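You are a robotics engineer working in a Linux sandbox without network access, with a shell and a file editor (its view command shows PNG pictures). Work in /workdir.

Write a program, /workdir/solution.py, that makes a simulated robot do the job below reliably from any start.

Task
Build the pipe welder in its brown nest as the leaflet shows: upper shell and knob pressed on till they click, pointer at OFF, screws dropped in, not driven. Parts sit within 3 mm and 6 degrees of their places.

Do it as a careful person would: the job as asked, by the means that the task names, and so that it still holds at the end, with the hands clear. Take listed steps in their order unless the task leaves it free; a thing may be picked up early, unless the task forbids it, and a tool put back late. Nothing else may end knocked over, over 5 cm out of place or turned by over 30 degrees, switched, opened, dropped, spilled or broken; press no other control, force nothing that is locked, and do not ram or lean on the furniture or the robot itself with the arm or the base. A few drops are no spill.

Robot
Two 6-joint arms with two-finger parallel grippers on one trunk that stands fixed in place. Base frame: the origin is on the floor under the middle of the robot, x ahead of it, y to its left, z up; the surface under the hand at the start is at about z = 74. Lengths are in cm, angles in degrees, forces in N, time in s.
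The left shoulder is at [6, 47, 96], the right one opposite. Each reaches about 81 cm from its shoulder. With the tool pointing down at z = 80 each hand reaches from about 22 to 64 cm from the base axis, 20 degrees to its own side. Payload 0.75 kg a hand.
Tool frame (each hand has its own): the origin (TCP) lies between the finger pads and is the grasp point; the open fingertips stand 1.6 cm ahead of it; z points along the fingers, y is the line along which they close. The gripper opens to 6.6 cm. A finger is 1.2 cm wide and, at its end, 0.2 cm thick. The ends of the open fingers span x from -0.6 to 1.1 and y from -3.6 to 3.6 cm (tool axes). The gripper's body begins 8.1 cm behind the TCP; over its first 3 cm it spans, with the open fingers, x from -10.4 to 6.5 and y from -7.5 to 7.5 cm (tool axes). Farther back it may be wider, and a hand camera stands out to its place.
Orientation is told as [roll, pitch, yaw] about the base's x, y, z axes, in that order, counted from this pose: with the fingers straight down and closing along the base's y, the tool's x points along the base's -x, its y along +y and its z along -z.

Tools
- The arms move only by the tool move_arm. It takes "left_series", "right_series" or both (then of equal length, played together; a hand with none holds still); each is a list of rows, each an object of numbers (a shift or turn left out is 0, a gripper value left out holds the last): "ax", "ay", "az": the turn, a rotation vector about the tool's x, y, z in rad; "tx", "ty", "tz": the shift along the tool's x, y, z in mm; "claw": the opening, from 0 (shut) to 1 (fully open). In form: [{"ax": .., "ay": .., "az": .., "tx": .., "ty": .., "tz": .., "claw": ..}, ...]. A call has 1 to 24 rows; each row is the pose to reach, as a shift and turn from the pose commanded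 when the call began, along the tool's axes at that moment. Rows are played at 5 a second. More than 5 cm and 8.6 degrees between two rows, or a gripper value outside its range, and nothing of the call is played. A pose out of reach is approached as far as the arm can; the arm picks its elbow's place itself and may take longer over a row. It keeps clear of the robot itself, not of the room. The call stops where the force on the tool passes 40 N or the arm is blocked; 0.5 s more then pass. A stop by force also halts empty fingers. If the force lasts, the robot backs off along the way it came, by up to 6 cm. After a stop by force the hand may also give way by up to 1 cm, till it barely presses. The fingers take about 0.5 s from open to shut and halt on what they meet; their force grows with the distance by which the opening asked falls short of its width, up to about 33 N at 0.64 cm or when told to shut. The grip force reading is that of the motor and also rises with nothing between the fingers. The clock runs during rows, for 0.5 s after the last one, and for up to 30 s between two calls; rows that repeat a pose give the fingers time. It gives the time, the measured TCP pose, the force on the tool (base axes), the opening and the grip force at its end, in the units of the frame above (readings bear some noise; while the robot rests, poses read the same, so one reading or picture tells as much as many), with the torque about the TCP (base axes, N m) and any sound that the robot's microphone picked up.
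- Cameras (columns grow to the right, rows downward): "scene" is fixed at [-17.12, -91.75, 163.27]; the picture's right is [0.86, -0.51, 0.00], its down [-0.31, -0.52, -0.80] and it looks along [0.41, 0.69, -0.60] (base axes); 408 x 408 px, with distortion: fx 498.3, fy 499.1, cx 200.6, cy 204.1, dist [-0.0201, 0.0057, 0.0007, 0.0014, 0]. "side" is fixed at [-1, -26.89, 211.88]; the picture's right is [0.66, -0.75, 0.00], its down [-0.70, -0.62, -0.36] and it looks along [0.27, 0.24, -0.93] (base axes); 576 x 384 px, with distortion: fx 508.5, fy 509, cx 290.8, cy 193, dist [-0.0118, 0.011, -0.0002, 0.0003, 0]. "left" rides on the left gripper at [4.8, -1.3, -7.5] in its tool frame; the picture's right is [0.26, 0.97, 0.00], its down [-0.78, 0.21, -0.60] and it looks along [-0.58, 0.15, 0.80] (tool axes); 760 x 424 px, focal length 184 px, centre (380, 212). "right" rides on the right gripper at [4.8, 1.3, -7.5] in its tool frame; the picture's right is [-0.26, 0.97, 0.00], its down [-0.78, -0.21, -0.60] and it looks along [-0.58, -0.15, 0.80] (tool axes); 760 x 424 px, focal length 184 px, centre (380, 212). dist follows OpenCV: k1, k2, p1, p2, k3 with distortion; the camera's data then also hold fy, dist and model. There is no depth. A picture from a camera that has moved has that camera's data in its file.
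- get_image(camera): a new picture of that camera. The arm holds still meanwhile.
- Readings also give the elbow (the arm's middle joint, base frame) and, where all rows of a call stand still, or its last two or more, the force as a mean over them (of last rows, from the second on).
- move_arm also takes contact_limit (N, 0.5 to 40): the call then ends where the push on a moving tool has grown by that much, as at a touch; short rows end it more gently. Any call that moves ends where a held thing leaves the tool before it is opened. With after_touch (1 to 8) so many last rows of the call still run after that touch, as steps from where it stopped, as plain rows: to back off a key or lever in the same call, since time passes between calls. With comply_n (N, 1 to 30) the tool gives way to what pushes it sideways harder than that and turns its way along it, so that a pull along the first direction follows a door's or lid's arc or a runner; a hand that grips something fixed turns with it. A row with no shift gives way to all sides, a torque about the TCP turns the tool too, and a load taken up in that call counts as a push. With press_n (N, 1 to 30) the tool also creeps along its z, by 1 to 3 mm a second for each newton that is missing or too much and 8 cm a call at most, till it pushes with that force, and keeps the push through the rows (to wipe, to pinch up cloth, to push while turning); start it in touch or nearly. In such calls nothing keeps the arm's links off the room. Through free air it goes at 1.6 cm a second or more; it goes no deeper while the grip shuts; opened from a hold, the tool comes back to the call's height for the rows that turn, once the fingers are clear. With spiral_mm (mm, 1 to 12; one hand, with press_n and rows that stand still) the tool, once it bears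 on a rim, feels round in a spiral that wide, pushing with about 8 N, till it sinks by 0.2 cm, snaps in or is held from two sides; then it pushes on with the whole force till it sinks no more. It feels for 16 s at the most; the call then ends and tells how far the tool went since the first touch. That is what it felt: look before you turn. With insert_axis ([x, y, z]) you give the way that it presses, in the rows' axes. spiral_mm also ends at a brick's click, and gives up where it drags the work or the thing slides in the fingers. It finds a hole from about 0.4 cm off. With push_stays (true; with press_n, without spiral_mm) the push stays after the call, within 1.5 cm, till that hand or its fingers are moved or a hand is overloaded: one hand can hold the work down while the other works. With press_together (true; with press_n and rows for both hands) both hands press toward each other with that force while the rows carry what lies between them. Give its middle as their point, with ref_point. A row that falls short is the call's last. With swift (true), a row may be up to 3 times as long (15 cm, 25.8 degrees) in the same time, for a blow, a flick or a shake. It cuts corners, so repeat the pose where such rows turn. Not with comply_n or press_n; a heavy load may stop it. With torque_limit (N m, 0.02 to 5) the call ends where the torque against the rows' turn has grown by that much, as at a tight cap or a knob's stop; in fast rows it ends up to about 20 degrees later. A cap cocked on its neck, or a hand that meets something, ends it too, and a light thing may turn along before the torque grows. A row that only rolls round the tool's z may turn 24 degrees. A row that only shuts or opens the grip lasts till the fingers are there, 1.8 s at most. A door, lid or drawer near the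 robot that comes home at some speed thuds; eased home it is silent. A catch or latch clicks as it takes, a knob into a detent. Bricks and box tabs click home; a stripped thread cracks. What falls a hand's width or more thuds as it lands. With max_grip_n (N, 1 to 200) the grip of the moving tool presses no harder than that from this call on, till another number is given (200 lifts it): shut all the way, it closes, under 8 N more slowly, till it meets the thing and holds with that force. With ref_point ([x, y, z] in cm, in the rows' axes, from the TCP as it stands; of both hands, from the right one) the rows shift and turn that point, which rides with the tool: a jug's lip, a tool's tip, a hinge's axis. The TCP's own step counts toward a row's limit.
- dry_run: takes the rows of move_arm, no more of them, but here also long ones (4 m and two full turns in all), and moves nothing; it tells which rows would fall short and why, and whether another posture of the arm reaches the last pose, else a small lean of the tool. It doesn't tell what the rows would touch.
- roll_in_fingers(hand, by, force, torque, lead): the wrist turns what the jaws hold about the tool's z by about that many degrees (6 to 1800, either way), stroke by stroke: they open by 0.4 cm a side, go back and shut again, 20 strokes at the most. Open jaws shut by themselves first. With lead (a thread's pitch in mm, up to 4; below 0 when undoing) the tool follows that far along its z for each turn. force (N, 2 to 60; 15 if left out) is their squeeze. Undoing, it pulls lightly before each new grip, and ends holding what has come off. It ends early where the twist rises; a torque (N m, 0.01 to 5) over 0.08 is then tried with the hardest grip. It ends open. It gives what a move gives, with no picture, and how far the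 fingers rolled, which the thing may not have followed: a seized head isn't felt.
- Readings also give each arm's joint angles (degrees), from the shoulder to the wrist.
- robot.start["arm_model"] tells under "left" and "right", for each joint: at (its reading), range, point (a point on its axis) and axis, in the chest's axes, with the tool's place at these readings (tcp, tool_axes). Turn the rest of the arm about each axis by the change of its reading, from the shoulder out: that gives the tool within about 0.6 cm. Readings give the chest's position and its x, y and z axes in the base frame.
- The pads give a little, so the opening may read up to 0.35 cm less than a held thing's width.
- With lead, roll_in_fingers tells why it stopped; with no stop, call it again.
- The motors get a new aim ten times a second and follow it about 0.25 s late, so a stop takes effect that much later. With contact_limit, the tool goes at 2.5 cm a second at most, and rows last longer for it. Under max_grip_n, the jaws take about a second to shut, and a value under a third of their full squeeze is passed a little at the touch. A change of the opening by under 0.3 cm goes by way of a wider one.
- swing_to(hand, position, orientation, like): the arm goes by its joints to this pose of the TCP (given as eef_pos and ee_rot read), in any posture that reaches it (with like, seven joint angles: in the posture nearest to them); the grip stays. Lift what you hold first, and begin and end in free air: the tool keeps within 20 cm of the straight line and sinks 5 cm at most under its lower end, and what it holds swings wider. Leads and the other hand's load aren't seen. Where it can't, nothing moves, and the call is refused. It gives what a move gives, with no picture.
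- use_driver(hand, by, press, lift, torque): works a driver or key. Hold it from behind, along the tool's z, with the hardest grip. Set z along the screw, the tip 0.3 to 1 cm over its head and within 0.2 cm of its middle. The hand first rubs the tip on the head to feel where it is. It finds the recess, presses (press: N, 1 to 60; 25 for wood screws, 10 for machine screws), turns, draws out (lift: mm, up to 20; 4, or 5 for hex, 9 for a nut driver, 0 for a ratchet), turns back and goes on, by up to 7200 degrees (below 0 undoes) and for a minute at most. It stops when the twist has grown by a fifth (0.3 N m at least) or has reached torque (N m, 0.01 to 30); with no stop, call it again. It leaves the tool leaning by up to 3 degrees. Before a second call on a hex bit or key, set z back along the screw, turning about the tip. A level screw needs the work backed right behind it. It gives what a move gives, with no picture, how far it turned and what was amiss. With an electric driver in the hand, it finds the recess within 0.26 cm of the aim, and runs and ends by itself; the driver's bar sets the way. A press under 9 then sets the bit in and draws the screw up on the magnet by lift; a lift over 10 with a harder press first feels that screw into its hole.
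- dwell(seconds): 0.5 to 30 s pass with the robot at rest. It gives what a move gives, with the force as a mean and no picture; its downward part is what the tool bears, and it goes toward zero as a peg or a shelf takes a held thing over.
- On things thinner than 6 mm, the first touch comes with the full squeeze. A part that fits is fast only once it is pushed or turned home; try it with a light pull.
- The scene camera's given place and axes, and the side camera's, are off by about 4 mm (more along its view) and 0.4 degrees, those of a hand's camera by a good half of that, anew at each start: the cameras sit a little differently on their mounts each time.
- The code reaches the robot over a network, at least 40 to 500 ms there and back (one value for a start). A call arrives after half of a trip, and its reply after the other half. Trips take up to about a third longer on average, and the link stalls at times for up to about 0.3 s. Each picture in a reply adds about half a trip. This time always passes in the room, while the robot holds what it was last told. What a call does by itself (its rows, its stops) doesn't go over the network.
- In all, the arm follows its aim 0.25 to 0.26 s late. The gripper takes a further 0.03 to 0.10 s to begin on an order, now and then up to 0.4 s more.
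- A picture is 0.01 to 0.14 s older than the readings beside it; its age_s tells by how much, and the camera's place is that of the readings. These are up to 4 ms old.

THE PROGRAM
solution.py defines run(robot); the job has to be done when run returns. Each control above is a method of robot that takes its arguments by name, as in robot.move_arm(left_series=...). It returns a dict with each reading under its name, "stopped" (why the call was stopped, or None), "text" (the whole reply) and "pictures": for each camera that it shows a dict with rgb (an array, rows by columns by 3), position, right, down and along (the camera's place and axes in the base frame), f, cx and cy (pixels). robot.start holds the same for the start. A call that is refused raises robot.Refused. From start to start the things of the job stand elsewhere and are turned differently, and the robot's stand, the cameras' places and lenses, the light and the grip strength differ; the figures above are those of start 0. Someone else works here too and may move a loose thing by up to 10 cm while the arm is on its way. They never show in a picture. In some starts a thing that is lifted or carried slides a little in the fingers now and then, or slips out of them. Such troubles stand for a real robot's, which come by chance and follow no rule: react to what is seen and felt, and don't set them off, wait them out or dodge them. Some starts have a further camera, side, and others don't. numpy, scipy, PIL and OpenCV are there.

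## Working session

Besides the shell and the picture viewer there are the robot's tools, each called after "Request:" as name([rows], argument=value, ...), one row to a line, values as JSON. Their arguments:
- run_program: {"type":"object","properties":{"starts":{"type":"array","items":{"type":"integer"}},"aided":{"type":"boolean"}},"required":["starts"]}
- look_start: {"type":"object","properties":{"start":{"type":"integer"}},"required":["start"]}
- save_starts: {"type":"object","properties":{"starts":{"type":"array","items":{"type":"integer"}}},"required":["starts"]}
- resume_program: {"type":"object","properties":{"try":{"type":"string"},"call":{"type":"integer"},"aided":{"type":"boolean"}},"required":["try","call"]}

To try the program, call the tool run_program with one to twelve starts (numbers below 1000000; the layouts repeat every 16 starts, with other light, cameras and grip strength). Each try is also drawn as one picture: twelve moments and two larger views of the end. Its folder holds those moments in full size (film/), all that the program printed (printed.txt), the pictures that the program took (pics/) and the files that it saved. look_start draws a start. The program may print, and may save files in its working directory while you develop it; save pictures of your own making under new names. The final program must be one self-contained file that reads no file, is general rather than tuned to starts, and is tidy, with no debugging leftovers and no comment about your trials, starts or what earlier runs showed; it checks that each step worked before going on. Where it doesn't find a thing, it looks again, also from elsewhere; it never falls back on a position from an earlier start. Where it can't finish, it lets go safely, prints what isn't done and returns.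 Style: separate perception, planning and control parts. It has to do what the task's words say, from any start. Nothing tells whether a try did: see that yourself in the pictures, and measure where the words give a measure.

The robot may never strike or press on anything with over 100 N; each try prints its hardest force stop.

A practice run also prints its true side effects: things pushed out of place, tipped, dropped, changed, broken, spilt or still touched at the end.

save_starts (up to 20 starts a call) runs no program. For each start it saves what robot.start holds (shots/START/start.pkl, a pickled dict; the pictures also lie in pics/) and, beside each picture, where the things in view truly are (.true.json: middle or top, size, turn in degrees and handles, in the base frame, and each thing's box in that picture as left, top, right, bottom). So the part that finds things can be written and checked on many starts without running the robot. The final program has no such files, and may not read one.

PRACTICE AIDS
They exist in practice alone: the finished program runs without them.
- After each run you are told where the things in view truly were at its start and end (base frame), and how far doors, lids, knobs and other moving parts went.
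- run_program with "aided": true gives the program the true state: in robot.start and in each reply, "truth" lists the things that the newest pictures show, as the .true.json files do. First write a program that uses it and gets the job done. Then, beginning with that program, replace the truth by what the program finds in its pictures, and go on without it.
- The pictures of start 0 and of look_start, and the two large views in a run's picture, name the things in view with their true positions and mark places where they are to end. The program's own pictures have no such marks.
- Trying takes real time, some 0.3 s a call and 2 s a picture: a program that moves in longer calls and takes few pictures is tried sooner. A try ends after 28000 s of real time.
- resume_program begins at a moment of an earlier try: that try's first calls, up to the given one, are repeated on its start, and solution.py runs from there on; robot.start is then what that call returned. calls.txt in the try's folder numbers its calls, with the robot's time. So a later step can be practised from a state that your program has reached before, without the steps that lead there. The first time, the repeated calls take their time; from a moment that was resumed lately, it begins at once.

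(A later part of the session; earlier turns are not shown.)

Request:
run_program(starts=[112,113,114,115,116,117,118,119,120,121,122,123])

```text
start 112: the program ran to its end; ended at 1320 s after 892 calls; force stops 0; side effects: none; picture: runs/036_start112/film.png
truly, at the start (base frame, cm): lower shell middle [32.2, 34.4, 74.9], turned -92.0 degrees; heater unit middle [55.9, 24.5, 75.8], turned 88.0 degrees; lamp keeper middle [28.6, -10.1, 74.6], turned -45.0 degrees; shaft bush middle [42.8, -27.2, 74.6], turned -102.0 degrees; dial thermostat middle [55.0, -13.7, 76.1], turned -174.0 degrees; terminal block middle [63.6, -31.3, 75.0], turned 80.0 degrees; blue capacitor middle [35.0, -38.5, 75.0], turned -126.0 degrees; rocker switch middle [41.3, -18.4, 74.8], turned -116.0 degrees; mains inlet middle [60.5, -11.7, 74.8], turned 171.0 degrees; mica shield middle [58.4, -33.0, 76.0], turned -90.0 degrees; upper shell middle [34.9, -28.7, 74.9], turned -90.0 degrees; pointer knob middle [52.2, -37.9, 75.4], turned 94.0 degrees; black test lead middle [38.7, -52.6, 74.2]; black test plug middle [52.1, -50.0, 74.6], turned -90.0 degrees
truly, at the end (base frame, cm): lower shell middle [44.2, -6.3, 75.9], turned -90.0 degrees; heater unit middle [47.0, 8.6, 76.9], turned -90.0 degrees; lamp keeper middle [47.0, -2.3, 76.5], turned 88.0 degrees; shaft bush middle [41.4, -1.3, 77.5], turned -148.0 degrees; dial thermostat middle [41.9, -1.3, 77.5], turned -90.0 degrees; terminal block middle [46.9, -5.6, 76.4], turned 90.0 degrees; blue capacitor middle [46.9, -7.5, 76.4], turned -90.0 degrees; rocker switch middle [48.3, -9.7, 77.0], turned 0.0 degrees; mains inlet middle [46.6, -12.9, 77.0], turned -90.0 degrees; mica shield middle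 [46.9, -0.4, 76.8], turned -90.0 degrees; shell screw middle [44.4, -1.1, 78.2], turned -94.0 degrees; shell screw middle [39.4, -0.1, 78.2], turned -44.0 degrees; upper shell middle [44.2, -6.3, 77.9], turned -90.0 degrees; pointer knob middle [41.4, -1.3, 79.7], turned -90.0 degrees; black test lead middle [38.7, -52.6, 74.2]; green test lead middle [38.7, -63.4, 74.2]
 159 s: the lower shell is in
 194 s: the red indicator is in
 225 s: the green indicator is in
 280 s: the lamp keeper is in
 385 s: the mica shield is in
 440 s: the dial thermostat is in
 485 s: the shaft bush is in
 530 s: the terminal block is in
 603 s: the blue capacitor is in
 656 s: the rocker switch is in
 766 s: setback, the mains inlet doesn't go in
 821 s: the mains inlet is in
 877 s: the heater unit is in
 942 s: the upper shell is in
 990 s: the pointer knob is in
1059 s: the screw 1 is in
1114 s: the screw 2 is in
1197 s: the screw 3 is in
1275 s: the screw 4 is in
1316 s: the screw 5 is in
The pipe welder is built.

start 113: the program ran to its end; ended at 1410 s after 925 calls; force stops 0; side effects: none; picture: runs/036_start113/film.png
truly, at the start (base frame, cm): lower shell middle [31.7, 28.6, 74.9], turned -90.0 degrees; heater unit middle [48.3, 17.2, 75.8], turned -42.0 degrees; green indicator middle [42.7, -26.6, 76.2], turned -90.0 degrees; red indicator middle [42.7, -31.2, 76.2], turned -90.0 degrees; lamp keeper middle [31.9, -37.4, 74.6], turned -10.0 degrees; shaft bush middle [48.3, -24.5, 75.2], turned 22.0 degrees; dial thermostat middle [58.2, -8.1, 76.1], turned 19.0 degrees; terminal block middle [24.6, -11.0, 75.0], turned -118.0 degrees; blue capacitor middle [58.0, -38.3, 74.4], turned -12.0 degrees; rocker switch middle [64.6, -31.5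, 74.8], turned -14.0 degrees; mains inlet middle [49.8, -28.5, 75.4], turned 2.0 degrees; mica shield middle [53.4, -38.0, 76.0], turned -90.0 degrees; upper shell middle [28.5, -25.6, 74.9], turned 85.0 degrees; pointer knob middle [45.1, -35.5, 75.4], turned -10.0 degrees; leaflet middle [72.6, -1.2, 87.3], turned -89.0 degrees
truly, at the end (base frame, cm): lower shell middle [39.2, -11.2, 75.9], turned -90.0 degrees; heater unit middle [42.0, 3.7, 76.9], turned -90.0 degrees; lamp keeper middle [42.0, -7.3, 76.5], turned -90.0 degrees; shaft bush middle [36.3, -6.4, 77.5], turned 56.0 degrees; dial thermostat middle [36.9, -6.4, 77.5], turned -90.0 degrees; terminal block middle [41.9, -10.6, 76.4], turned 91.0 degrees; blue capacitor middle [41.9, -12.4, 76.4], turned 90.0 degrees; rocker switch middle [43.5, -14.6, 77.0], turned 0.0 degrees; mains inlet middle [41.8, -17.8, 77.0], turned -89.0 degrees; mica shield middle [42.0, -5.4, 76.8], turned -90.0 degrees; shell screw middle [44.0, -6.4, 78.2], turned -88.0 degrees; shell screw middle [39.3, -6.1, 78.2], turned -84.0 degrees; shell screw middle [34.2, -5.1, 78.2], turned -153.0 degrees; shell screw middle [34.2, -8.0, 78.2], turned -86.0 degrees; upper shell middle [39.2, -11.2, 77.9], turned -89.0 degrees; pointer knob middle [36.4, -6.4, 79.7], turned -84.0 degrees
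 154 s: the lower shell isn't in its seat yet
 204 s: the lower shell is in
 234 s: the red indicator is in
 269 s: the green indicator is in
 349 s: the lamp keeper is in
 392 s: the mica shield is in
 428 s: the dial thermostat isn't in its seat yet
 480 s: the dial thermostat is in
 526 s: the shaft bush is in
 586 s: the terminal block is in
 623 s: the blue capacitor isn't in its seat yet
 672 s: the blue capacitor isn't in its seat yet
 732 s: the blue capacitor is in
 859 s: the rocker switch is in
 907 s: the mains inlet is in
 955 s: setback, the heater unit has turned in the fingers
1016 s: the heater unit is in
1087 s: the upper shell is in
1165 s: the pointer knob is in
1215 s: the screw 1 is in
1258 s: the screw 2 is in
1317 s: the screw 3 is in
1354 s: the screw 4 is in
1406 s: the screw 5 is in
The pipe welder is built.

start 114: the program ran to its end; ended at 1308 s after 788 calls; force stops 0; side effects: none; picture: runs/036_start114/film.png
truly, at the start (base frame, cm): lower shell middle [30.3, 34.2, 74.9], turned -156.0 degrees; heater unit middle [45.8, 12.2, 75.8], turned 0.0 degrees; green indicator middle [42.7, -26.6, 76.2], turned -90.0 degrees; red indicator middle [42.7, -31.2, 76.2], turned -90.0 degrees; lamp keeper middle [63.0, -34.9, 74.6], turned -105.0 degrees; shaft bush middle [36.0, -23.2, 74.6], turned 17.0 degrees; dial thermostat middle [50.8, -29.1, 76.7], turned 13.0 degrees; terminal block middle [56.3, -20.0, 75.0], turned 28.0 degrees; blue capacitor middle [47.9, -0.7, 75.0], turned -85.0 degrees; rocker switch middle [38.4, -27.8, 74.8], turned -172.0 degrees; mains inlet middle [67.7, -32.4, 74.8], turned -8.0 degrees; mica shield middle [53.4, -38.0, 76.0], turned -90.0 degrees; upper shell middle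 [28.2, -34.4, 74.9], turned -103.0 degrees; pointer knob middle [47.5, -36.8, 75.4], turned 108.0 degrees; leaflet middle [71.8, -0.2, 87.3], turned -86.0 degrees
truly, at the end (base frame, cm): lower shell middle [39.2, -11.3, 75.9], turned -90.0 degrees; heater unit middle [42.0, 3.6, 76.9], turned -90.0 degrees; lamp keeper middle [42.0, -7.4, 76.5], turned -95.0 degrees; shaft bush middle [36.4, -6.3, 77.5], turned 37.0 degrees; dial thermostat middle [36.9, -6.3, 77.5], turned -90.0 degrees; terminal block middle [41.9, -10.7, 76.4], turned -91.0 degrees; blue capacitor middle [41.9, -12.5, 76.4], turned -90.0 degrees; rocker switch middle [43.4, -14.6, 77.0], turned 0.0 degrees; mains inlet middle [41.7, -17.9, 77.0], turned -92.0 degrees; mica shield middle [42.1, -5.4, 76.8], turned -91.0 degrees; shell screw middle [39.4, -6.2, 78.2], turned -89.0 degrees; shell screw middle [34.3, -5.1, 78.2], turned -150.0 degrees; shell screw middle [34.2, -8.0, 78.2], turned -88.0 degrees; upper shell middle [39.2, -11.3, 77.9], turned -90.0 degrees; pointer knob middle [36.4, -6.3, 79.7], turned -89.0 degrees; black test lead middle [33.7, -57.6, 74.2]
 178 s: the lower shell is in
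 219 s: the red indicator is in
 250 s: the green indicator is in
 303 s: the lamp keeper is in
 380 s: the mica shield is in
 439 s: the dial thermostat is in
 490 s: the shaft bush is in
 555 s: the terminal block is in
 682 s: setback, the blue capacitor doesn't go in
 749 s: the blue capacitor is in
 810 s: the rocker switch is in
 881 s: the mains inlet is in
 936 s: the heater unit is in
1003 s: the upper shell is in
1059 s: the pointer knob is in
1108 s: the screw 1 is in
1151 s: the screw 2 is in
1208 s: the screw 3 is in
1256 s: the screw 4 is in
1304 s: the screw 5 is in
The pipe welder is built.

start 115: the program ran to its end; ended at 1700 s after 887 calls; force stops 0; side effects: none; picture: runs/036_start115/film.png
truly, at the start (base frame, cm): lower shell middle [30.7, 33.2, 74.9], turned -100.0 degrees; heater unit middle [48.5, 28.9, 76.0], turned 105.0 degrees; red indicator middle [42.7, -21.2, 76.2], turned -90.0 degrees; lamp keeper middle [23.2, -2.0, 74.6], turned -72.0 degrees; shaft bush middle [47.6, 6.2, 74.6], turned -27.0 degrees; dial thermostat middle [47.8, -22.5, 76.7], turned 51.0 degrees; terminal block middle [57.5, -6.9, 75.0], turned -38.0 degrees; blue capacitor middle [35.6, -29.9, 75.0], turned 140.0 degrees; rocker switch middle [65.0, -21.0, 74.8], turned -8.0 degrees; mains inlet middle [53.1, -10.1, 74.8], turned 12.0 degrees; mica shield middle [53.4, -28.0, 76.0], turned -90.0 degrees; upper shell middle [29.2, -17.6, 74.9], turned -100.0 degrees; pointer knob middle [44.6, -27.6, 75.4], turned -97.0 degrees; leaflet middle [72.1, 8.5, 87.3], turned -86.0 degrees
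truly, at the end (base frame, cm): lower shell middle [39.2, -1.2, 75.9], turned -90.0 degrees; heater unit middle [41.9, 13.7, 76.9], turned -90.0 degrees; lamp keeper middle [42.0, 2.7, 76.5], turned 85.0 degrees; shaft bush middle [36.4, 3.7, 77.5], turned 94.0 degrees; dial thermostat middle [36.9, 3.8, 77.5], turned -90.0 degrees; terminal block middle [41.9, -0.6, 76.4], turned 90.0 degrees; blue capacitor middle [41.9, -2.4, 76.4], turned 91.0 degrees; rocker switch middle [43.4, -4.5, 77.0], turned 0.0 degrees; mains inlet middle [41.7, -7.7, 77.0], turned -90.0 degrees; mica shield middle [41.9, 4.7, 76.8], turned -89.0 degrees; shell screw middle [34.2, 2.1, 78.2], turned -92.0 degrees; shell screw middle [42.7, -6.4, 78.2], turned -89.0 degrees; upper shell middle [39.2, -1.2, 77.9], turned -90.0 degrees; pointer knob middle [36.4, 3.8, 79.7], turned -90.0 degrees; black test lead middle [33.7, -47.6, 74.2]; green test lead middle [33.7, -58.4, 74.2]
 187 s: the lower shell is in
 234 s: the red indicator is in
 276 s: the green indicator is in
 346 s: the lamp keeper is in
 408 s: the mica shield is in
 520 s: the dial thermostat is in
 586 s: the shaft bush is in
 734 s: setback, the terminal block doesn't go in
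 823 s: the terminal block is in
 895 s: the blue capacitor is in
 960 s: the rocker switch is in
1019 s: the mains inlet is in
1088 s: the heater unit is in
1299 s: a catch hasn't clicked
1361 s: the upper shell is in
1426 s: the pointer knob is in
1483 s: the screw 1 is in
1537 s: the screw 2 is in
1587 s: the screw 3 is in
1639 s: the screw 4 is in
1694 s: the screw 5 is in
The pipe welder is built.

start 116: the program ran to its end; ended at 1319 s after 813 calls; force stops 0; side effects: none; picture: runs/036_start116/film.png
truly, at the start (base frame, cm): lower shell middle [34.2, 28.7, 74.9], turned -173.0 degrees; heater unit middle [54.2, 30.2, 76.1], turned -12.0 degrees; green indicator middle [47.7, -26.6, 76.2], turned -90.0 degrees; red indicator middle [47.7, -31.2, 76.2], turned -90.0 degrees; lamp keeper middle [32.3, -11.8, 74.6], turned 73.0 degrees; shaft bush middle [52.3, -36.7, 75.2], turned -106.0 degrees; dial thermostat middle [54.1, -29.6, 76.7], turned 165.0 degrees; terminal block middle [54.1, -21.4, 75.0], turned -92.0 degrees; blue capacitor middle [66.3, -30.9, 75.0], turned -29.0 degrees; rocker switch middle [75.3, -32.5, 74.8], turned -171.0 degrees; mains inlet middle [43.3, -31.0, 74.8], turned 84.0 degrees; mica shield middle [58.4, -38.0, 76.0], turned -90.0 degrees; upper shell middle [34.1, -30.9, 74.9], turned -89.0 degrees; pointer knob middle [41.1, -42.7, 74.8], turned -174.0 degrees
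truly, at the end (base frame, cm): lower shell middle [44.2, -11.2, 75.9], turned -90.0 degrees; heater unit middle [46.9, 3.7, 76.9], turned -90.0 degrees; lamp keeper middle [47.0, -7.3, 76.5], turned 91.0 degrees; shaft bush middle [41.4, -6.3, 77.5], turned -70.0 degrees; dial thermostat middle [41.9, -6.3, 77.5], turned -90.0 degrees; blue capacitor middle [46.8, -12.5, 76.4], turned 90.0 degrees; rocker switch middle [48.4, -14.6, 77.0], turned 0.0 degrees; mains inlet middle [46.7, -17.8, 77.0], turned -90.0 degrees; mica shield middle [46.9, -5.4, 76.8], turned -90.0 degrees; shell screw middle [49.0, -6.5, 78.2], turned -74.0 degrees; shell screw middle [44.3, -6.2, 78.2], turned -105.0 degrees; shell screw middle [39.2, -5.1, 78.2], turned -150.0 degrees; shell screw middle [39.2, -8.0, 78.2], turned -120.0 degrees; shell screw middle [47.6, -16.5, 78.2], turned -105.0 degrees; upper shell middle [44.2, -11.3, 77.9], turned -90.0 degrees; pointer knob middle [41.4, -6.3, 79.7], turned -90.0 degrees
 162 s: the lower shell isn't in its seat yet
 214 s: the lower shell is in
 247 s: the red indicator is in
 308 s: the green indicator is in
 363 s: the lamp keeper is in
 402 s: the mica shield is in
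 460 s: the dial thermostat is in
 504 s: the shaft bush is in
 557 s: the terminal block is in
 638 s: the blue capacitor is in
 683 s: the rocker switch isn't in its seat yet
 761 s: the rocker switch is in
 816 s: the mains inlet isn't in its seat yet
 829 s: the mains inlet is in
 892 s: the heater unit is in
 985 s: the upper shell is in
1030 s: the pointer knob is in
1091 s: the screw 1 is in
1152 s: the screw 2 is in
1223 s: the screw 3 is in
1270 s: the screw 4 is in
1315 s: the screw 5 is in
The pipe welder is built.

start 117: the program ran to its end; ended at 1298 s after 815 calls; force stops 0; side effects: none; picture: runs/036_start117/film.png
truly, at the start (base frame, cm): lower shell middle [33.8, 26.1, 74.9], turned -101.0 degrees; heater unit middle [51.0, 22.3, 75.8], turned 10.0 degrees; green indicator middle [47.7, -26.6, 76.2], turned -90.0 degrees; red indicator middle [47.7, -31.2, 76.2], turned -90.0 degrees; lamp keeper middle [29.6, -16.1, 74.6], turned -95.0 degrees; shaft bush middle [55.4, -27.9, 75.2], turned -151.0 degrees; dial thermostat middle [31.3, -9.9, 76.1], turned -55.0 degrees; terminal block middle [51.6, -25.3, 75.6], turned 110.0 degrees; blue capacitor middle [53.4, -35.1, 75.6], turned 43.0 degrees; rocker switch middle [36.9, -42.8, 74.8], turned 31.0 degrees; mains inlet middle [49.1, -34.9, 75.4], turned -10.0 degrees; mica shield middle [58.4, -38.0, 76.0], turned -90.0 degrees; upper shell middle [32.7, -31.6, 74.9], turned -95.0 degrees; pointer knob middle [54.9, -44.3, 74.8], turned 65.0 degrees
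truly, at the end (base frame, cm): lower shell middle [44.2, -11.2, 75.9], turned -90.0 degrees; heater unit middle [47.0, 3.7, 76.9], turned -90.0 degrees; shaft bush middle [41.4, -6.3, 77.5], turned -123.0 degrees; dial thermostat middle [41.9, -6.3, 77.5], turned -90.0 degrees; terminal block middle [46.8, -10.6, 76.4], turned 90.0 degrees; blue capacitor middle [46.9, -12.5, 76.4], turned 90.0 degrees; rocker switch middle [48.4, -14.7, 77.0], turned -1.0 degrees; mains inlet middle [46.6, -17.9, 77.0], turned -90.0 degrees; mica shield middle [47.0, -5.4, 76.8], turned -90.0 degrees; shell screw middle [49.1, -6.6, 78.2], turned -75.0 degrees; shell screw middle [44.4, -6.1, 78.2], turned -106.0 degrees; shell screw middle [39.3, -5.1, 78.2], turned -147.0 degrees; shell screw middle [39.3, -7.9, 78.2], turned -132.0 degrees; shell screw middle [47.6, -16.5, 78.2], turned -119.0 degrees; upper shell middle [44.2, -11.2, 77.9], turned -90.0 degrees; pointer knob middle [41.4, -6.3, 79.7], turned -90.0 degrees
 161 s: the lower shell isn't in its seat yet
 218 s: the lower shell is in
 253 s: the red indicator is in
 277 s: the green indicator is in
 328 s: the lamp keeper is in
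 382 s: the mica shield is in
 436 s: the dial thermostat is in
 487 s: the shaft bush is in
 552 s: the terminal block is in
 605 s: the blue capacitor is in
 684 s: the rocker switch is in
 756 s: the mains inlet isn't in its seat yet
 765 s: the mains inlet is in
 827 s: the heater unit is in
 901 s: the upper shell is in
 927 s: setback, the pointer knob has turned in the fingers
 990 s: the pointer knob is in
1040 s: the screw 1 is in
1084 s: the screw 2 is in
1186 s: the screw 3 is in
1228 s: the screw 4 is in
1293 s: the screw 5 is in
The pipe welder is built.

start 118: the program ran to its end; ended at 1273 s after 843 calls; force stops 0; side effects: none; picture: runs/036_start118/film.png
truly, at the start (base frame, cm): lower shell middle [31.3, 42.9, 74.9], turned 2.0 degrees; heater unit middle [54.7, 29.2, 75.8], turned 83.0 degrees; green indicator middle [42.7, -26.6, 76.2], turned -90.0 degrees; red indicator middle [42.7, -31.2, 76.2], turned -90.0 degrees; lamp keeper middle [50.4, -18.8, 74.6], turned 121.0 degrees; shaft bush middle [62.0, -29.9, 74.6], turned 126.0 degrees; dial thermostat middle [56.6, -18.9, 76.1], turned 59.0 degrees; terminal block middle [46.5, -29.4, 75.6], turned -26.0 degrees; blue capacitor middle [25.9, -22.7, 75.0], turned -132.0 degrees; rocker switch middle [43.2, -23.4, 75.2], turned -30.0 degrees; mains inlet middle [60.8, -34.4, 74.8], turned 5.0 degrees; mica shield middle [53.4, -38.0, 76.0], turned -90.0 degrees; upper shell middle [28.5, -33.3, 74.9], turned -87.0 degrees; pointer knob middle [33.3, -44.3, 74.8], turned -160.0 degrees; leaflet middle [70.6, -2.9, 87.3], turned -89.0 degrees
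truly, at the end (base frame, cm): lower shell middle [39.2, -11.3, 75.9], turned -91.0 degrees; heater unit middle [42.1, 3.6, 76.9], turned -90.0 degrees; lamp keeper middle [42.0, -7.4, 76.5], turned 90.0 degrees; shaft bush middle [36.4, -6.4, 77.5], turned 179.0 degrees; dial thermostat middle [36.9, -6.4, 77.5], turned -91.0 degrees; terminal block middle [41.9, -10.7, 76.4], turned -90.0 degrees; blue capacitor middle [41.9, -12.5, 76.4], turned 89.0 degrees; rocker switch middle [43.4, -14.7, 77.0], turned -1.0 degrees; mains inlet middle [41.6, -17.9, 77.0], turned -90.0 degrees; mica shield middle [42.0, -5.5, 76.8], turned -91.0 degrees; shell screw middle [39.4, -6.2, 78.2], turned -89.0 degrees; shell screw middle [34.4, -5.1, 78.2], turned -152.0 degrees; shell screw middle [34.2, -8.0, 78.2], turned -92.0 degrees; upper shell middle [39.2, -11.3, 77.9], turned -90.0 degrees; pointer knob middle [36.4, -6.4, 79.7], turned -90.0 degrees; black test lead middle [33.7, -57.6, 74.2]
 161 s: the lower shell is in
 203 s: the red indicator is in
 237 s: the green indicator is in
 287 s: the lamp keeper is in
 413 s: the mica shield is in
 476 s: the dial thermostat is in
 525 s: the shaft bush is in
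 587 s: the terminal block is in
 676 s: the blue capacitor isn't in its seat yet
 700 s: the blue capacitor isn't in its seat yet
 754 s: the blue capacitor is in
 808 s: the rocker switch is in
 860 s: the mains inlet is in
 916 s: the heater unit is in
 979 s: the upper shell is in
1020 s: the pointer knob is in
1083 s: the screw 1 is in
1126 s: the screw 2 is in
1176 s: the screw 3 is in
1224 s: the screw 4 is in
1269 s: the screw 5 is in
The pipe welder is built.

start 119: the program ran to its end; ended at 1487 s after 951 calls; force stops 0; side effects: none; picture: runs/036_start119/film.png
truly, at the start (base frame, cm): lower shell middle [32.3, 33.8, 74.9], turned -86.0 degrees; heater unit middle [54.5, 36.6, 75.9], turned 124.0 degrees; green indicator middle [47.7, -21.6, 76.2], turned -90.0 degrees; red indicator middle [47.7, -26.2, 76.2], turned -90.0 degrees; lamp keeper middle [31.1, -14.0, 74.6], turned 85.0 degrees; shaft bush middle [66.6, -35.8, 74.6], turned -168.0 degrees; dial thermostat middle [58.3, -14.0, 76.1], turned -2.0 degrees; terminal block middle [53.1, -37.1, 75.6], turned 117.0 degrees; blue capacitor middle [50.5, -32.0, 75.6], turned -141.0 degrees; rocker switch middle [28.7, -10.0, 74.8], turned -15.0 degrees; mains inlet middle [57.9, -29.7, 75.4], turned 157.0 degrees; mica shield middle [58.4, -33.0, 76.0], turned -90.0 degrees; upper shell middle [33.9, -27.6, 74.9], turned -85.0 degrees; pointer knob middle [43.6, -34.3, 75.1], turned -125.0 degrees; leaflet middle [75.0, 0.6, 87.3], turned -89.0 degrees
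truly, at the end (base frame, cm): lower shell middle [44.2, -6.2, 75.9], turned -90.0 degrees; heater unit middle [47.0, 8.7, 76.9], turned -90.0 degrees; lamp keeper middle [47.0, -2.3, 76.5], turned -92.0 degrees; shaft bush middle [41.4, -1.2, 77.5], turned -123.0 degrees; dial thermostat middle [41.9, -1.2, 77.5], turned -90.0 degrees; terminal block middle [46.9, -5.5, 76.4], turned -90.0 degrees; blue capacitor middle [46.9, -7.4, 76.4], turned -90.0 degrees; rocker switch middle [48.4, -9.5, 77.0], turned 0.0 degrees; mains inlet middle [46.7, -12.8, 77.0], turned -90.0 degrees; shell screw middle [44.3, -1.1, 78.2], turned -76.0 degrees; shell screw middle [39.3, 0.0, 78.2], turned -45.0 degrees; upper shell middle [44.2, -6.2, 77.9], turned -90.0 degrees; pointer knob middle [41.4, -1.2, 79.7], turned -90.0 degrees; black test lead middle [38.7, -52.6, 74.2]; green test lead middle [38.7, -63.4, 74.2]; black test plug middle [52.1, -50.0, 74.6], turned -90.0 degrees
 166 s: the lower shell is in
 202 s: the red indicator is in
 236 s: the green indicator is in
 285 s: the lamp keeper is in
 373 s: the mica shield is in
 436 s: the dial thermostat is in
 486 s: the shaft bush is in
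 542 s: the terminal block is in
 588 s: the blue capacitor is in
 693 s: the rocker switch is in
 742 s: the mains inlet is in
 812 s: the heater unit is in
 949 s: a catch hasn't clicked
1078 s: a catch hasn't clicked
1162 s: the upper shell is in
1210 s: the pointer knob is in
1257 s: the screw 1 is in
1300 s: the screw 2 is in
1344 s: the screw 3 is in
1408 s: the screw 4 is in
1483 s: the screw 5 is in
The pipe welder is built.

start 120: the program ran to its end; ended at 1293 s after 816 calls; force stops 0; side effects: none; picture: runs/036_start120/film.png
truly, at the start (base frame, cm): lower shell middle [30.8, 32.6, 74.9], turned 174.0 degrees; heater unit middle [36.4, 15.2, 75.9], turned 8.0 degrees; green indicator middle [42.7, -36.6, 76.2], turned -90.0 degrees; red indicator middle [42.7, -41.2, 76.2], turned -90.0 degrees; lamp keeper middle [25.5, -29.7, 74.6], turned -149.0 degrees; shaft bush middle [63.3, -46.6, 74.6], turned -110.0 degrees; dial thermostat middle [38.3, -51.1, 76.4], turned 112.0 degrees; terminal block middle [61.8, -31.3, 75.0], turned 74.0 degrees; blue capacitor middle [52.2, -26.8, 75.0], turned 19.0 degrees; rocker switch middle [57.4, -36.9, 75.1], turned -45.0 degrees; mains inlet middle [25.4, -20.0, 74.8], turned 70.0 degrees; mica shield middle [53.4, -48.0, 76.0], turned -90.0 degrees; upper shell middle [29.2, -43.3, 74.9], turned -89.0 degrees; pointer knob middle [47.4, -52.7, 75.4], turned -164.0 degrees; leaflet middle [69.6, -5.0, 87.3], turned -80.0 degrees
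truly, at the end (base frame, cm): lower shell middle [39.2, -21.3, 75.9], turned -91.0 degrees; heater unit middle [42.1, -6.4, 76.9], turned -91.0 degrees; green indicator middle [42.7, -17.5, 76.5], turned -88.0 degrees; red indicator middle [41.4, -17.4, 76.5], turned -36.0 degrees; lamp keeper middle [42.0, -17.4, 76.5], turned 87.0 degrees; shaft bush middle [36.5, -16.4, 77.5], turned -68.0 degrees; dial thermostat middle [36.9, -16.4, 77.5], turned -90.0 degrees; terminal block middle [41.9, -20.7, 76.4], turned 89.0 degrees; blue capacitor middle [41.8, -22.6, 76.4], turned 89.0 degrees; rocker switch middle [43.4, -24.7, 77.0], turned -1.0 degrees; mains inlet middle [41.6, -27.9, 77.0], turned -90.0 degrees; mica shield middle [42.0, -15.4, 76.8], turned -91.0 degrees; shell screw middle [39.4, -16.2, 78.2], turned -136.0 degrees; shell screw middle [34.4, -15.0, 78.2], turned -140.0 degrees; upper shell middle [39.2, -21.3, 77.9], turned -91.0 degrees; pointer knob middle [36.4, -16.4, 79.7], turned -93.0 degrees
 155 s: the lower shell isn't in its seat yet
 209 s: the lower shell is in
 241 s: the red indicator is in
 271 s: the green indicator is in
 328 s: the lamp keeper is in
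 396 s: the mica shield is in
 456 s: the dial thermostat is in
 508 s: the shaft bush is in
 557 s: the terminal block is in
 639 s: the blue capacitor is in
 704 s: the rocker switch is in
 756 s: the mains inlet isn't in its seat yet
 765 s: the mains inlet is in
 831 s: setback, the heater unit has turned in the fingers
 942 s: the heater unit is in
 993 s: the upper shell is in
1054 s: the pointer knob is in
1101 s: the screw 1 is in
1141 s: the screw 2 is in
1188 s: the screw 3 is in
1231 s: the screw 4 is in
1289 s: the screw 5 is in
The pipe welder is built.

start 121: the program ran to its end; ended at 1296 s after 799 calls; force stops 0; side effects: none; picture: runs/036_start121/film.png
truly, at the start (base frame, cm): lower shell middle [25.8, 23.3, 74.9], turned 98.0 degrees; heater unit middle [44.0, 20.0, 75.8], turned 6.0 degrees; green indicator middle [37.7, -31.6, 76.2], turned -90.0 degrees; red indicator middle [37.7, -36.2, 76.2], turned -90.0 degrees; lamp keeper middle [57.3, -37.3, 74.6], turned -140.0 degrees; shaft bush middle [53.4, -47.0, 74.6], turned 39.0 degrees; dial thermostat middle [22.2, -26.3, 76.1], turned 34.0 degrees; terminal block middle [33.5, -44.1, 75.0], turned -177.0 degrees; blue capacitor middle [45.4, -39.0, 75.6], turned 99.0 degrees; rocker switch middle [41.0, -33.5, 75.4], turned 146.0 degrees; mains inlet middle [44.4, -22.4, 74.8], turned 168.0 degrees; mica shield middle [48.4, -43.0, 76.0], turned -90.0 degrees; upper shell middle [23.3, -40.3, 74.9], turned -101.0 degrees; pointer knob middle [34.8, -49.0, 75.1], turned -22.0 degrees; leaflet middle [65.7, -8.6, 87.3], turned -88.0 degrees
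truly, at the end (base frame, cm): lower shell middle [34.2, -16.2, 75.9], turned -89.0 degrees; heater unit middle [37.0, -1.2, 76.9], turned -90.0 degrees; green indicator middle [37.6, -12.3, 76.5], turned -110.0 degrees; red indicator middle [36.3, -12.2, 76.5], turned -62.0 degrees; lamp keeper middle [36.9, -12.3, 76.5], turned -95.0 degrees; shaft bush middle [31.4, -11.3, 77.5], turned 104.0 degrees; dial thermostat middle [31.9, -11.3, 77.5], turned -89.0 degrees; terminal block middle [36.9, -15.5, 76.4], turned 91.0 degrees; blue capacitor middle [36.9, -17.4, 76.4], turned 91.0 degrees; rocker switch middle [38.5, -19.5, 77.0], turned 0.0 degrees; mains inlet middle [36.8, -22.7, 77.0], turned -90.0 degrees; mica shield middle [36.9, -10.3, 76.8], turned -89.0 degrees; shell screw middle [39.1, -11.4, 78.2], turned -104.0 degrees; shell screw middle [34.3, -11.0, 78.2], turned -92.0 degrees; shell screw middle [29.4, -10.1, 78.2], turned -150.0 degrees; shell screw middle [29.2, -12.9, 78.2], turned -63.0 degrees
 157 s: the lower shell isn't in its seat yet
 217 s: the lower shell is in
 252 s: the red indicator is in
 286 s: the green indicator is in
 373 s: the lamp keeper is in
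 423 s: the mica shield is in
 490 s: the dial thermostat is in
 537 s: the shaft bush is in
 589 s: the terminal block is in
 646 s: the blue capacitor is in
 704 s: the rocker switch is in
 764 s: the mains inlet isn't in its seat yet
 772 s: the mains inlet is in
 856 s: the heater unit is in
 974 s: the upper shell is in
1019 s: the pointer knob is in
1078 s: the screw 1 is in
1119 s: the screw 2 isn't in its seat yet
1127 s: the screw 2 is in
1189 s: the screw 3 is in
1246 s: the screw 4 is in
1292 s: the screw 5 is in
The pipe welder is built.

start 122: the program ran to its end; ended at 1503 s after 882 calls; force stops 0; side effects: none; picture: runs/036_start122/film.png
truly, at the start (base frame, cm): lower shell middle [33.0, 40.2, 74.9], turned -102.0 degrees; heater unit middle [55.0, 22.7, 75.8], turned -65.0 degrees; green indicator middle [47.7, -21.6, 76.2], turned -90.0 degrees; red indicator middle [47.7, -26.2, 76.2], turned -90.0 degrees; lamp keeper middle [61.5, -12.2, 74.6], turned 168.0 degrees; shaft bush middle [62.9, -22.2, 74.6], turned -85.0 degrees; dial thermostat middle [53.5, -22.8, 76.7], turned -152.0 degrees; terminal block middle [51.4, -37.5, 75.6], turned -27.0 degrees; blue capacitor middle [55.0, -39.8, 74.4], turned 91.0 degrees; rocker switch middle [67.8, -37.8, 74.8], turned -177.0 degrees; mains inlet middle [30.3, -5.6, 74.8], turned -99.0 degrees; mica shield middle [58.4, -33.0, 76.0], turned -90.0 degrees; upper shell middle [34.0, -29.4, 74.9], turned -94.0 degrees; pointer knob middle [46.9, -31.0, 75.4], turned -126.0 degrees
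truly, at the end (base frame, cm): lower shell middle [44.2, -6.2, 75.9], turned -90.0 degrees; heater unit middle [47.1, 8.6, 76.9], turned -90.0 degrees; lamp keeper middle [47.0, -2.3, 76.5], turned 88.0 degrees; shaft bush middle [41.5, -1.3, 77.5], turned 67.0 degrees; dial thermostat middle [41.9, -1.3, 77.5], turned -90.0 degrees; terminal block middle [46.9, -5.7, 76.4], turned 90.0 degrees; blue capacitor middle [46.9, -7.5, 76.4], turned -90.0 degrees; rocker switch middle [48.4, -9.7, 77.0], turned 0.0 degrees; mains inlet middle [46.7, -12.9, 77.0], turned -90.0 degrees; mica shield middle [47.0, -0.4, 76.8], turned -90.0 degrees; shell screw middle [44.3, -1.1, 78.2], turned -89.0 degrees; shell screw middle [39.3, -0.1, 78.2], turned -53.0 degrees; upper shell middle [44.2, -6.3, 77.9], turned -90.0 degrees; pointer knob middle [41.4, -1.3, 79.7], turned -90.0 degrees; black test lead middle [38.7, -52.6, 74.2]; green test lead middle [38.7, -63.4, 74.2]
 172 s: the lower shell is in
 216 s: the red indicator is in
 256 s: the green indicator is in
 360 s: the lamp keeper isn't in its seat yet
 374 s: the lamp keeper is in
 439 s: the mica shield is in
 497 s: the dial thermostat is in
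 542 s: the shaft bush isn't in its seat yet
 599 s: the shaft bush is in
 654 s: the terminal block is in
 708 s: the blue capacitor isn't in its seat yet
 770 s: the blue capacitor is in
 816 s: the rocker switch isn't in its seat yet
 880 s: the rocker switch is in
 938 s: the mains inlet is in
 992 s: the heater unit is in
1077 s: the upper shell is in
1122 s: the pointer knob is in
1192 s: the screw 1 is in
1258 s: the screw 2 is in
1362 s: the screw 3 is in
1446 s: the screw 4 is in
1498 s: the screw 5 is in
The pipe welder is built.

start 123: the program ran to its end; ended at 1391 s after 857 calls; force stops 0; side effects: none; picture: runs/036_start123/film.png
truly, at the start (base frame, cm): lower shell middle [30.6, 24.2, 74.9], turned -100.0 degrees; heater unit middle [43.5, 14.9, 76.4], turned 93.0 degrees; green indicator middle [42.7, -31.6, 76.2], turned -90.0 degrees; red indicator middle [42.7, -36.2, 76.2], turned -90.0 degrees; lamp keeper middle [57.6, -47.4, 75.0], turned -89.0 degrees; shaft bush middle [51.0, -19.4, 74.6], turned 139.0 degrees; dial thermostat middle [27.5, -5.8, 76.1], turned 127.0 degrees; terminal block middle [56.6, -36.9, 75.6], turned 118.0 degrees; blue capacitor middle [38.7, -46.2, 75.3], turned 97.0 degrees; rocker switch middle [55.2, -20.1, 74.8], turned 100.0 degrees; mains inlet middle [30.6, -30.1, 74.8], turned 29.0 degrees; mica shield middle [53.4, -43.0, 76.0], turned -90.0 degrees; upper shell middle [29.6, -40.4, 74.9], turned -91.0 degrees; pointer knob middle [38.5, -40.6, 75.1], turned -119.0 degrees; leaflet middle [72.4, -8.4, 87.3], turned -102.0 degrees; black test plug middle [47.1, -60.0, 74.6], turned -90.0 degrees
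truly, at the end (base frame, cm): lower shell middle [39.2, -16.3, 75.9], turned -90.0 degrees; heater unit middle [42.1, -1.4, 76.9], turned -90.0 degrees; shaft bush middle [36.4, -11.3, 77.5], turned 148.0 degrees; dial thermostat middle [36.9, -11.3, 77.5], turned -90.0 degrees; terminal block middle [41.9, -15.7, 76.4], turned -90.0 degrees; blue capacitor middle [41.8, -17.5, 76.4], turned 89.0 degrees; rocker switch middle [43.4, -19.7, 77.0], turned -1.0 degrees; mains inlet middle [41.7, -22.9, 77.0], turned -90.0 degrees; shell screw middle [34.3, -10.0, 78.2], turned -149.0 degrees; shell screw middle [47.9, -15.7, 74.2], turned -126.0 degrees; upper shell middle [39.2, -16.3, 77.9], turned -90.0 degrees; pointer knob middle [36.4, -11.3, 79.7], turned -90.0 degrees; black test lead middle [33.7, -62.6, 74.2]; black test plug middle [47.1, -60.0, 74.6], turned -90.0 degrees; black test plug middle [47.1, -65.2, 74.6], turned -90.0 degrees; green test lead middle [33.7, -73.4, 74.2]
 161 s: the lower shell isn't in its seat yet
 188 s: setback, the fingers don't get round the lower shell
 240 s: the lower shell is in
 267 s: the red indicator is in
 301 s: the green indicator is in
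 351 s: the lamp keeper is in
 400 s: the mica shield is in
 456 s: the dial thermostat is in
 507 s: the shaft bush is in
 560 s: the terminal block is in
 602 s: the blue capacitor isn't in its seat yet
 652 s: the blue capacitor isn't in its seat yet
 707 s: the blue capacitor is in
 762 s: the rocker switch is in
 814 s: the mains inlet is in
 949 s: the heater unit is in
1013 s: the upper shell is in
1053 s: the pointer knob is in
1094 s: the screw 1 is in
1170 s: the screw 2 isn't in its seat yet
1178 s: the screw 2 is in
1245 s: the screw 3 is in
1268 s: setback, stopped in row 8 (right hand): the held thing left the tool; the commanded pose is now the measured one
1386 s: the screw 4 is nowhere to be seen
Not done: screw 4, screw 5
```

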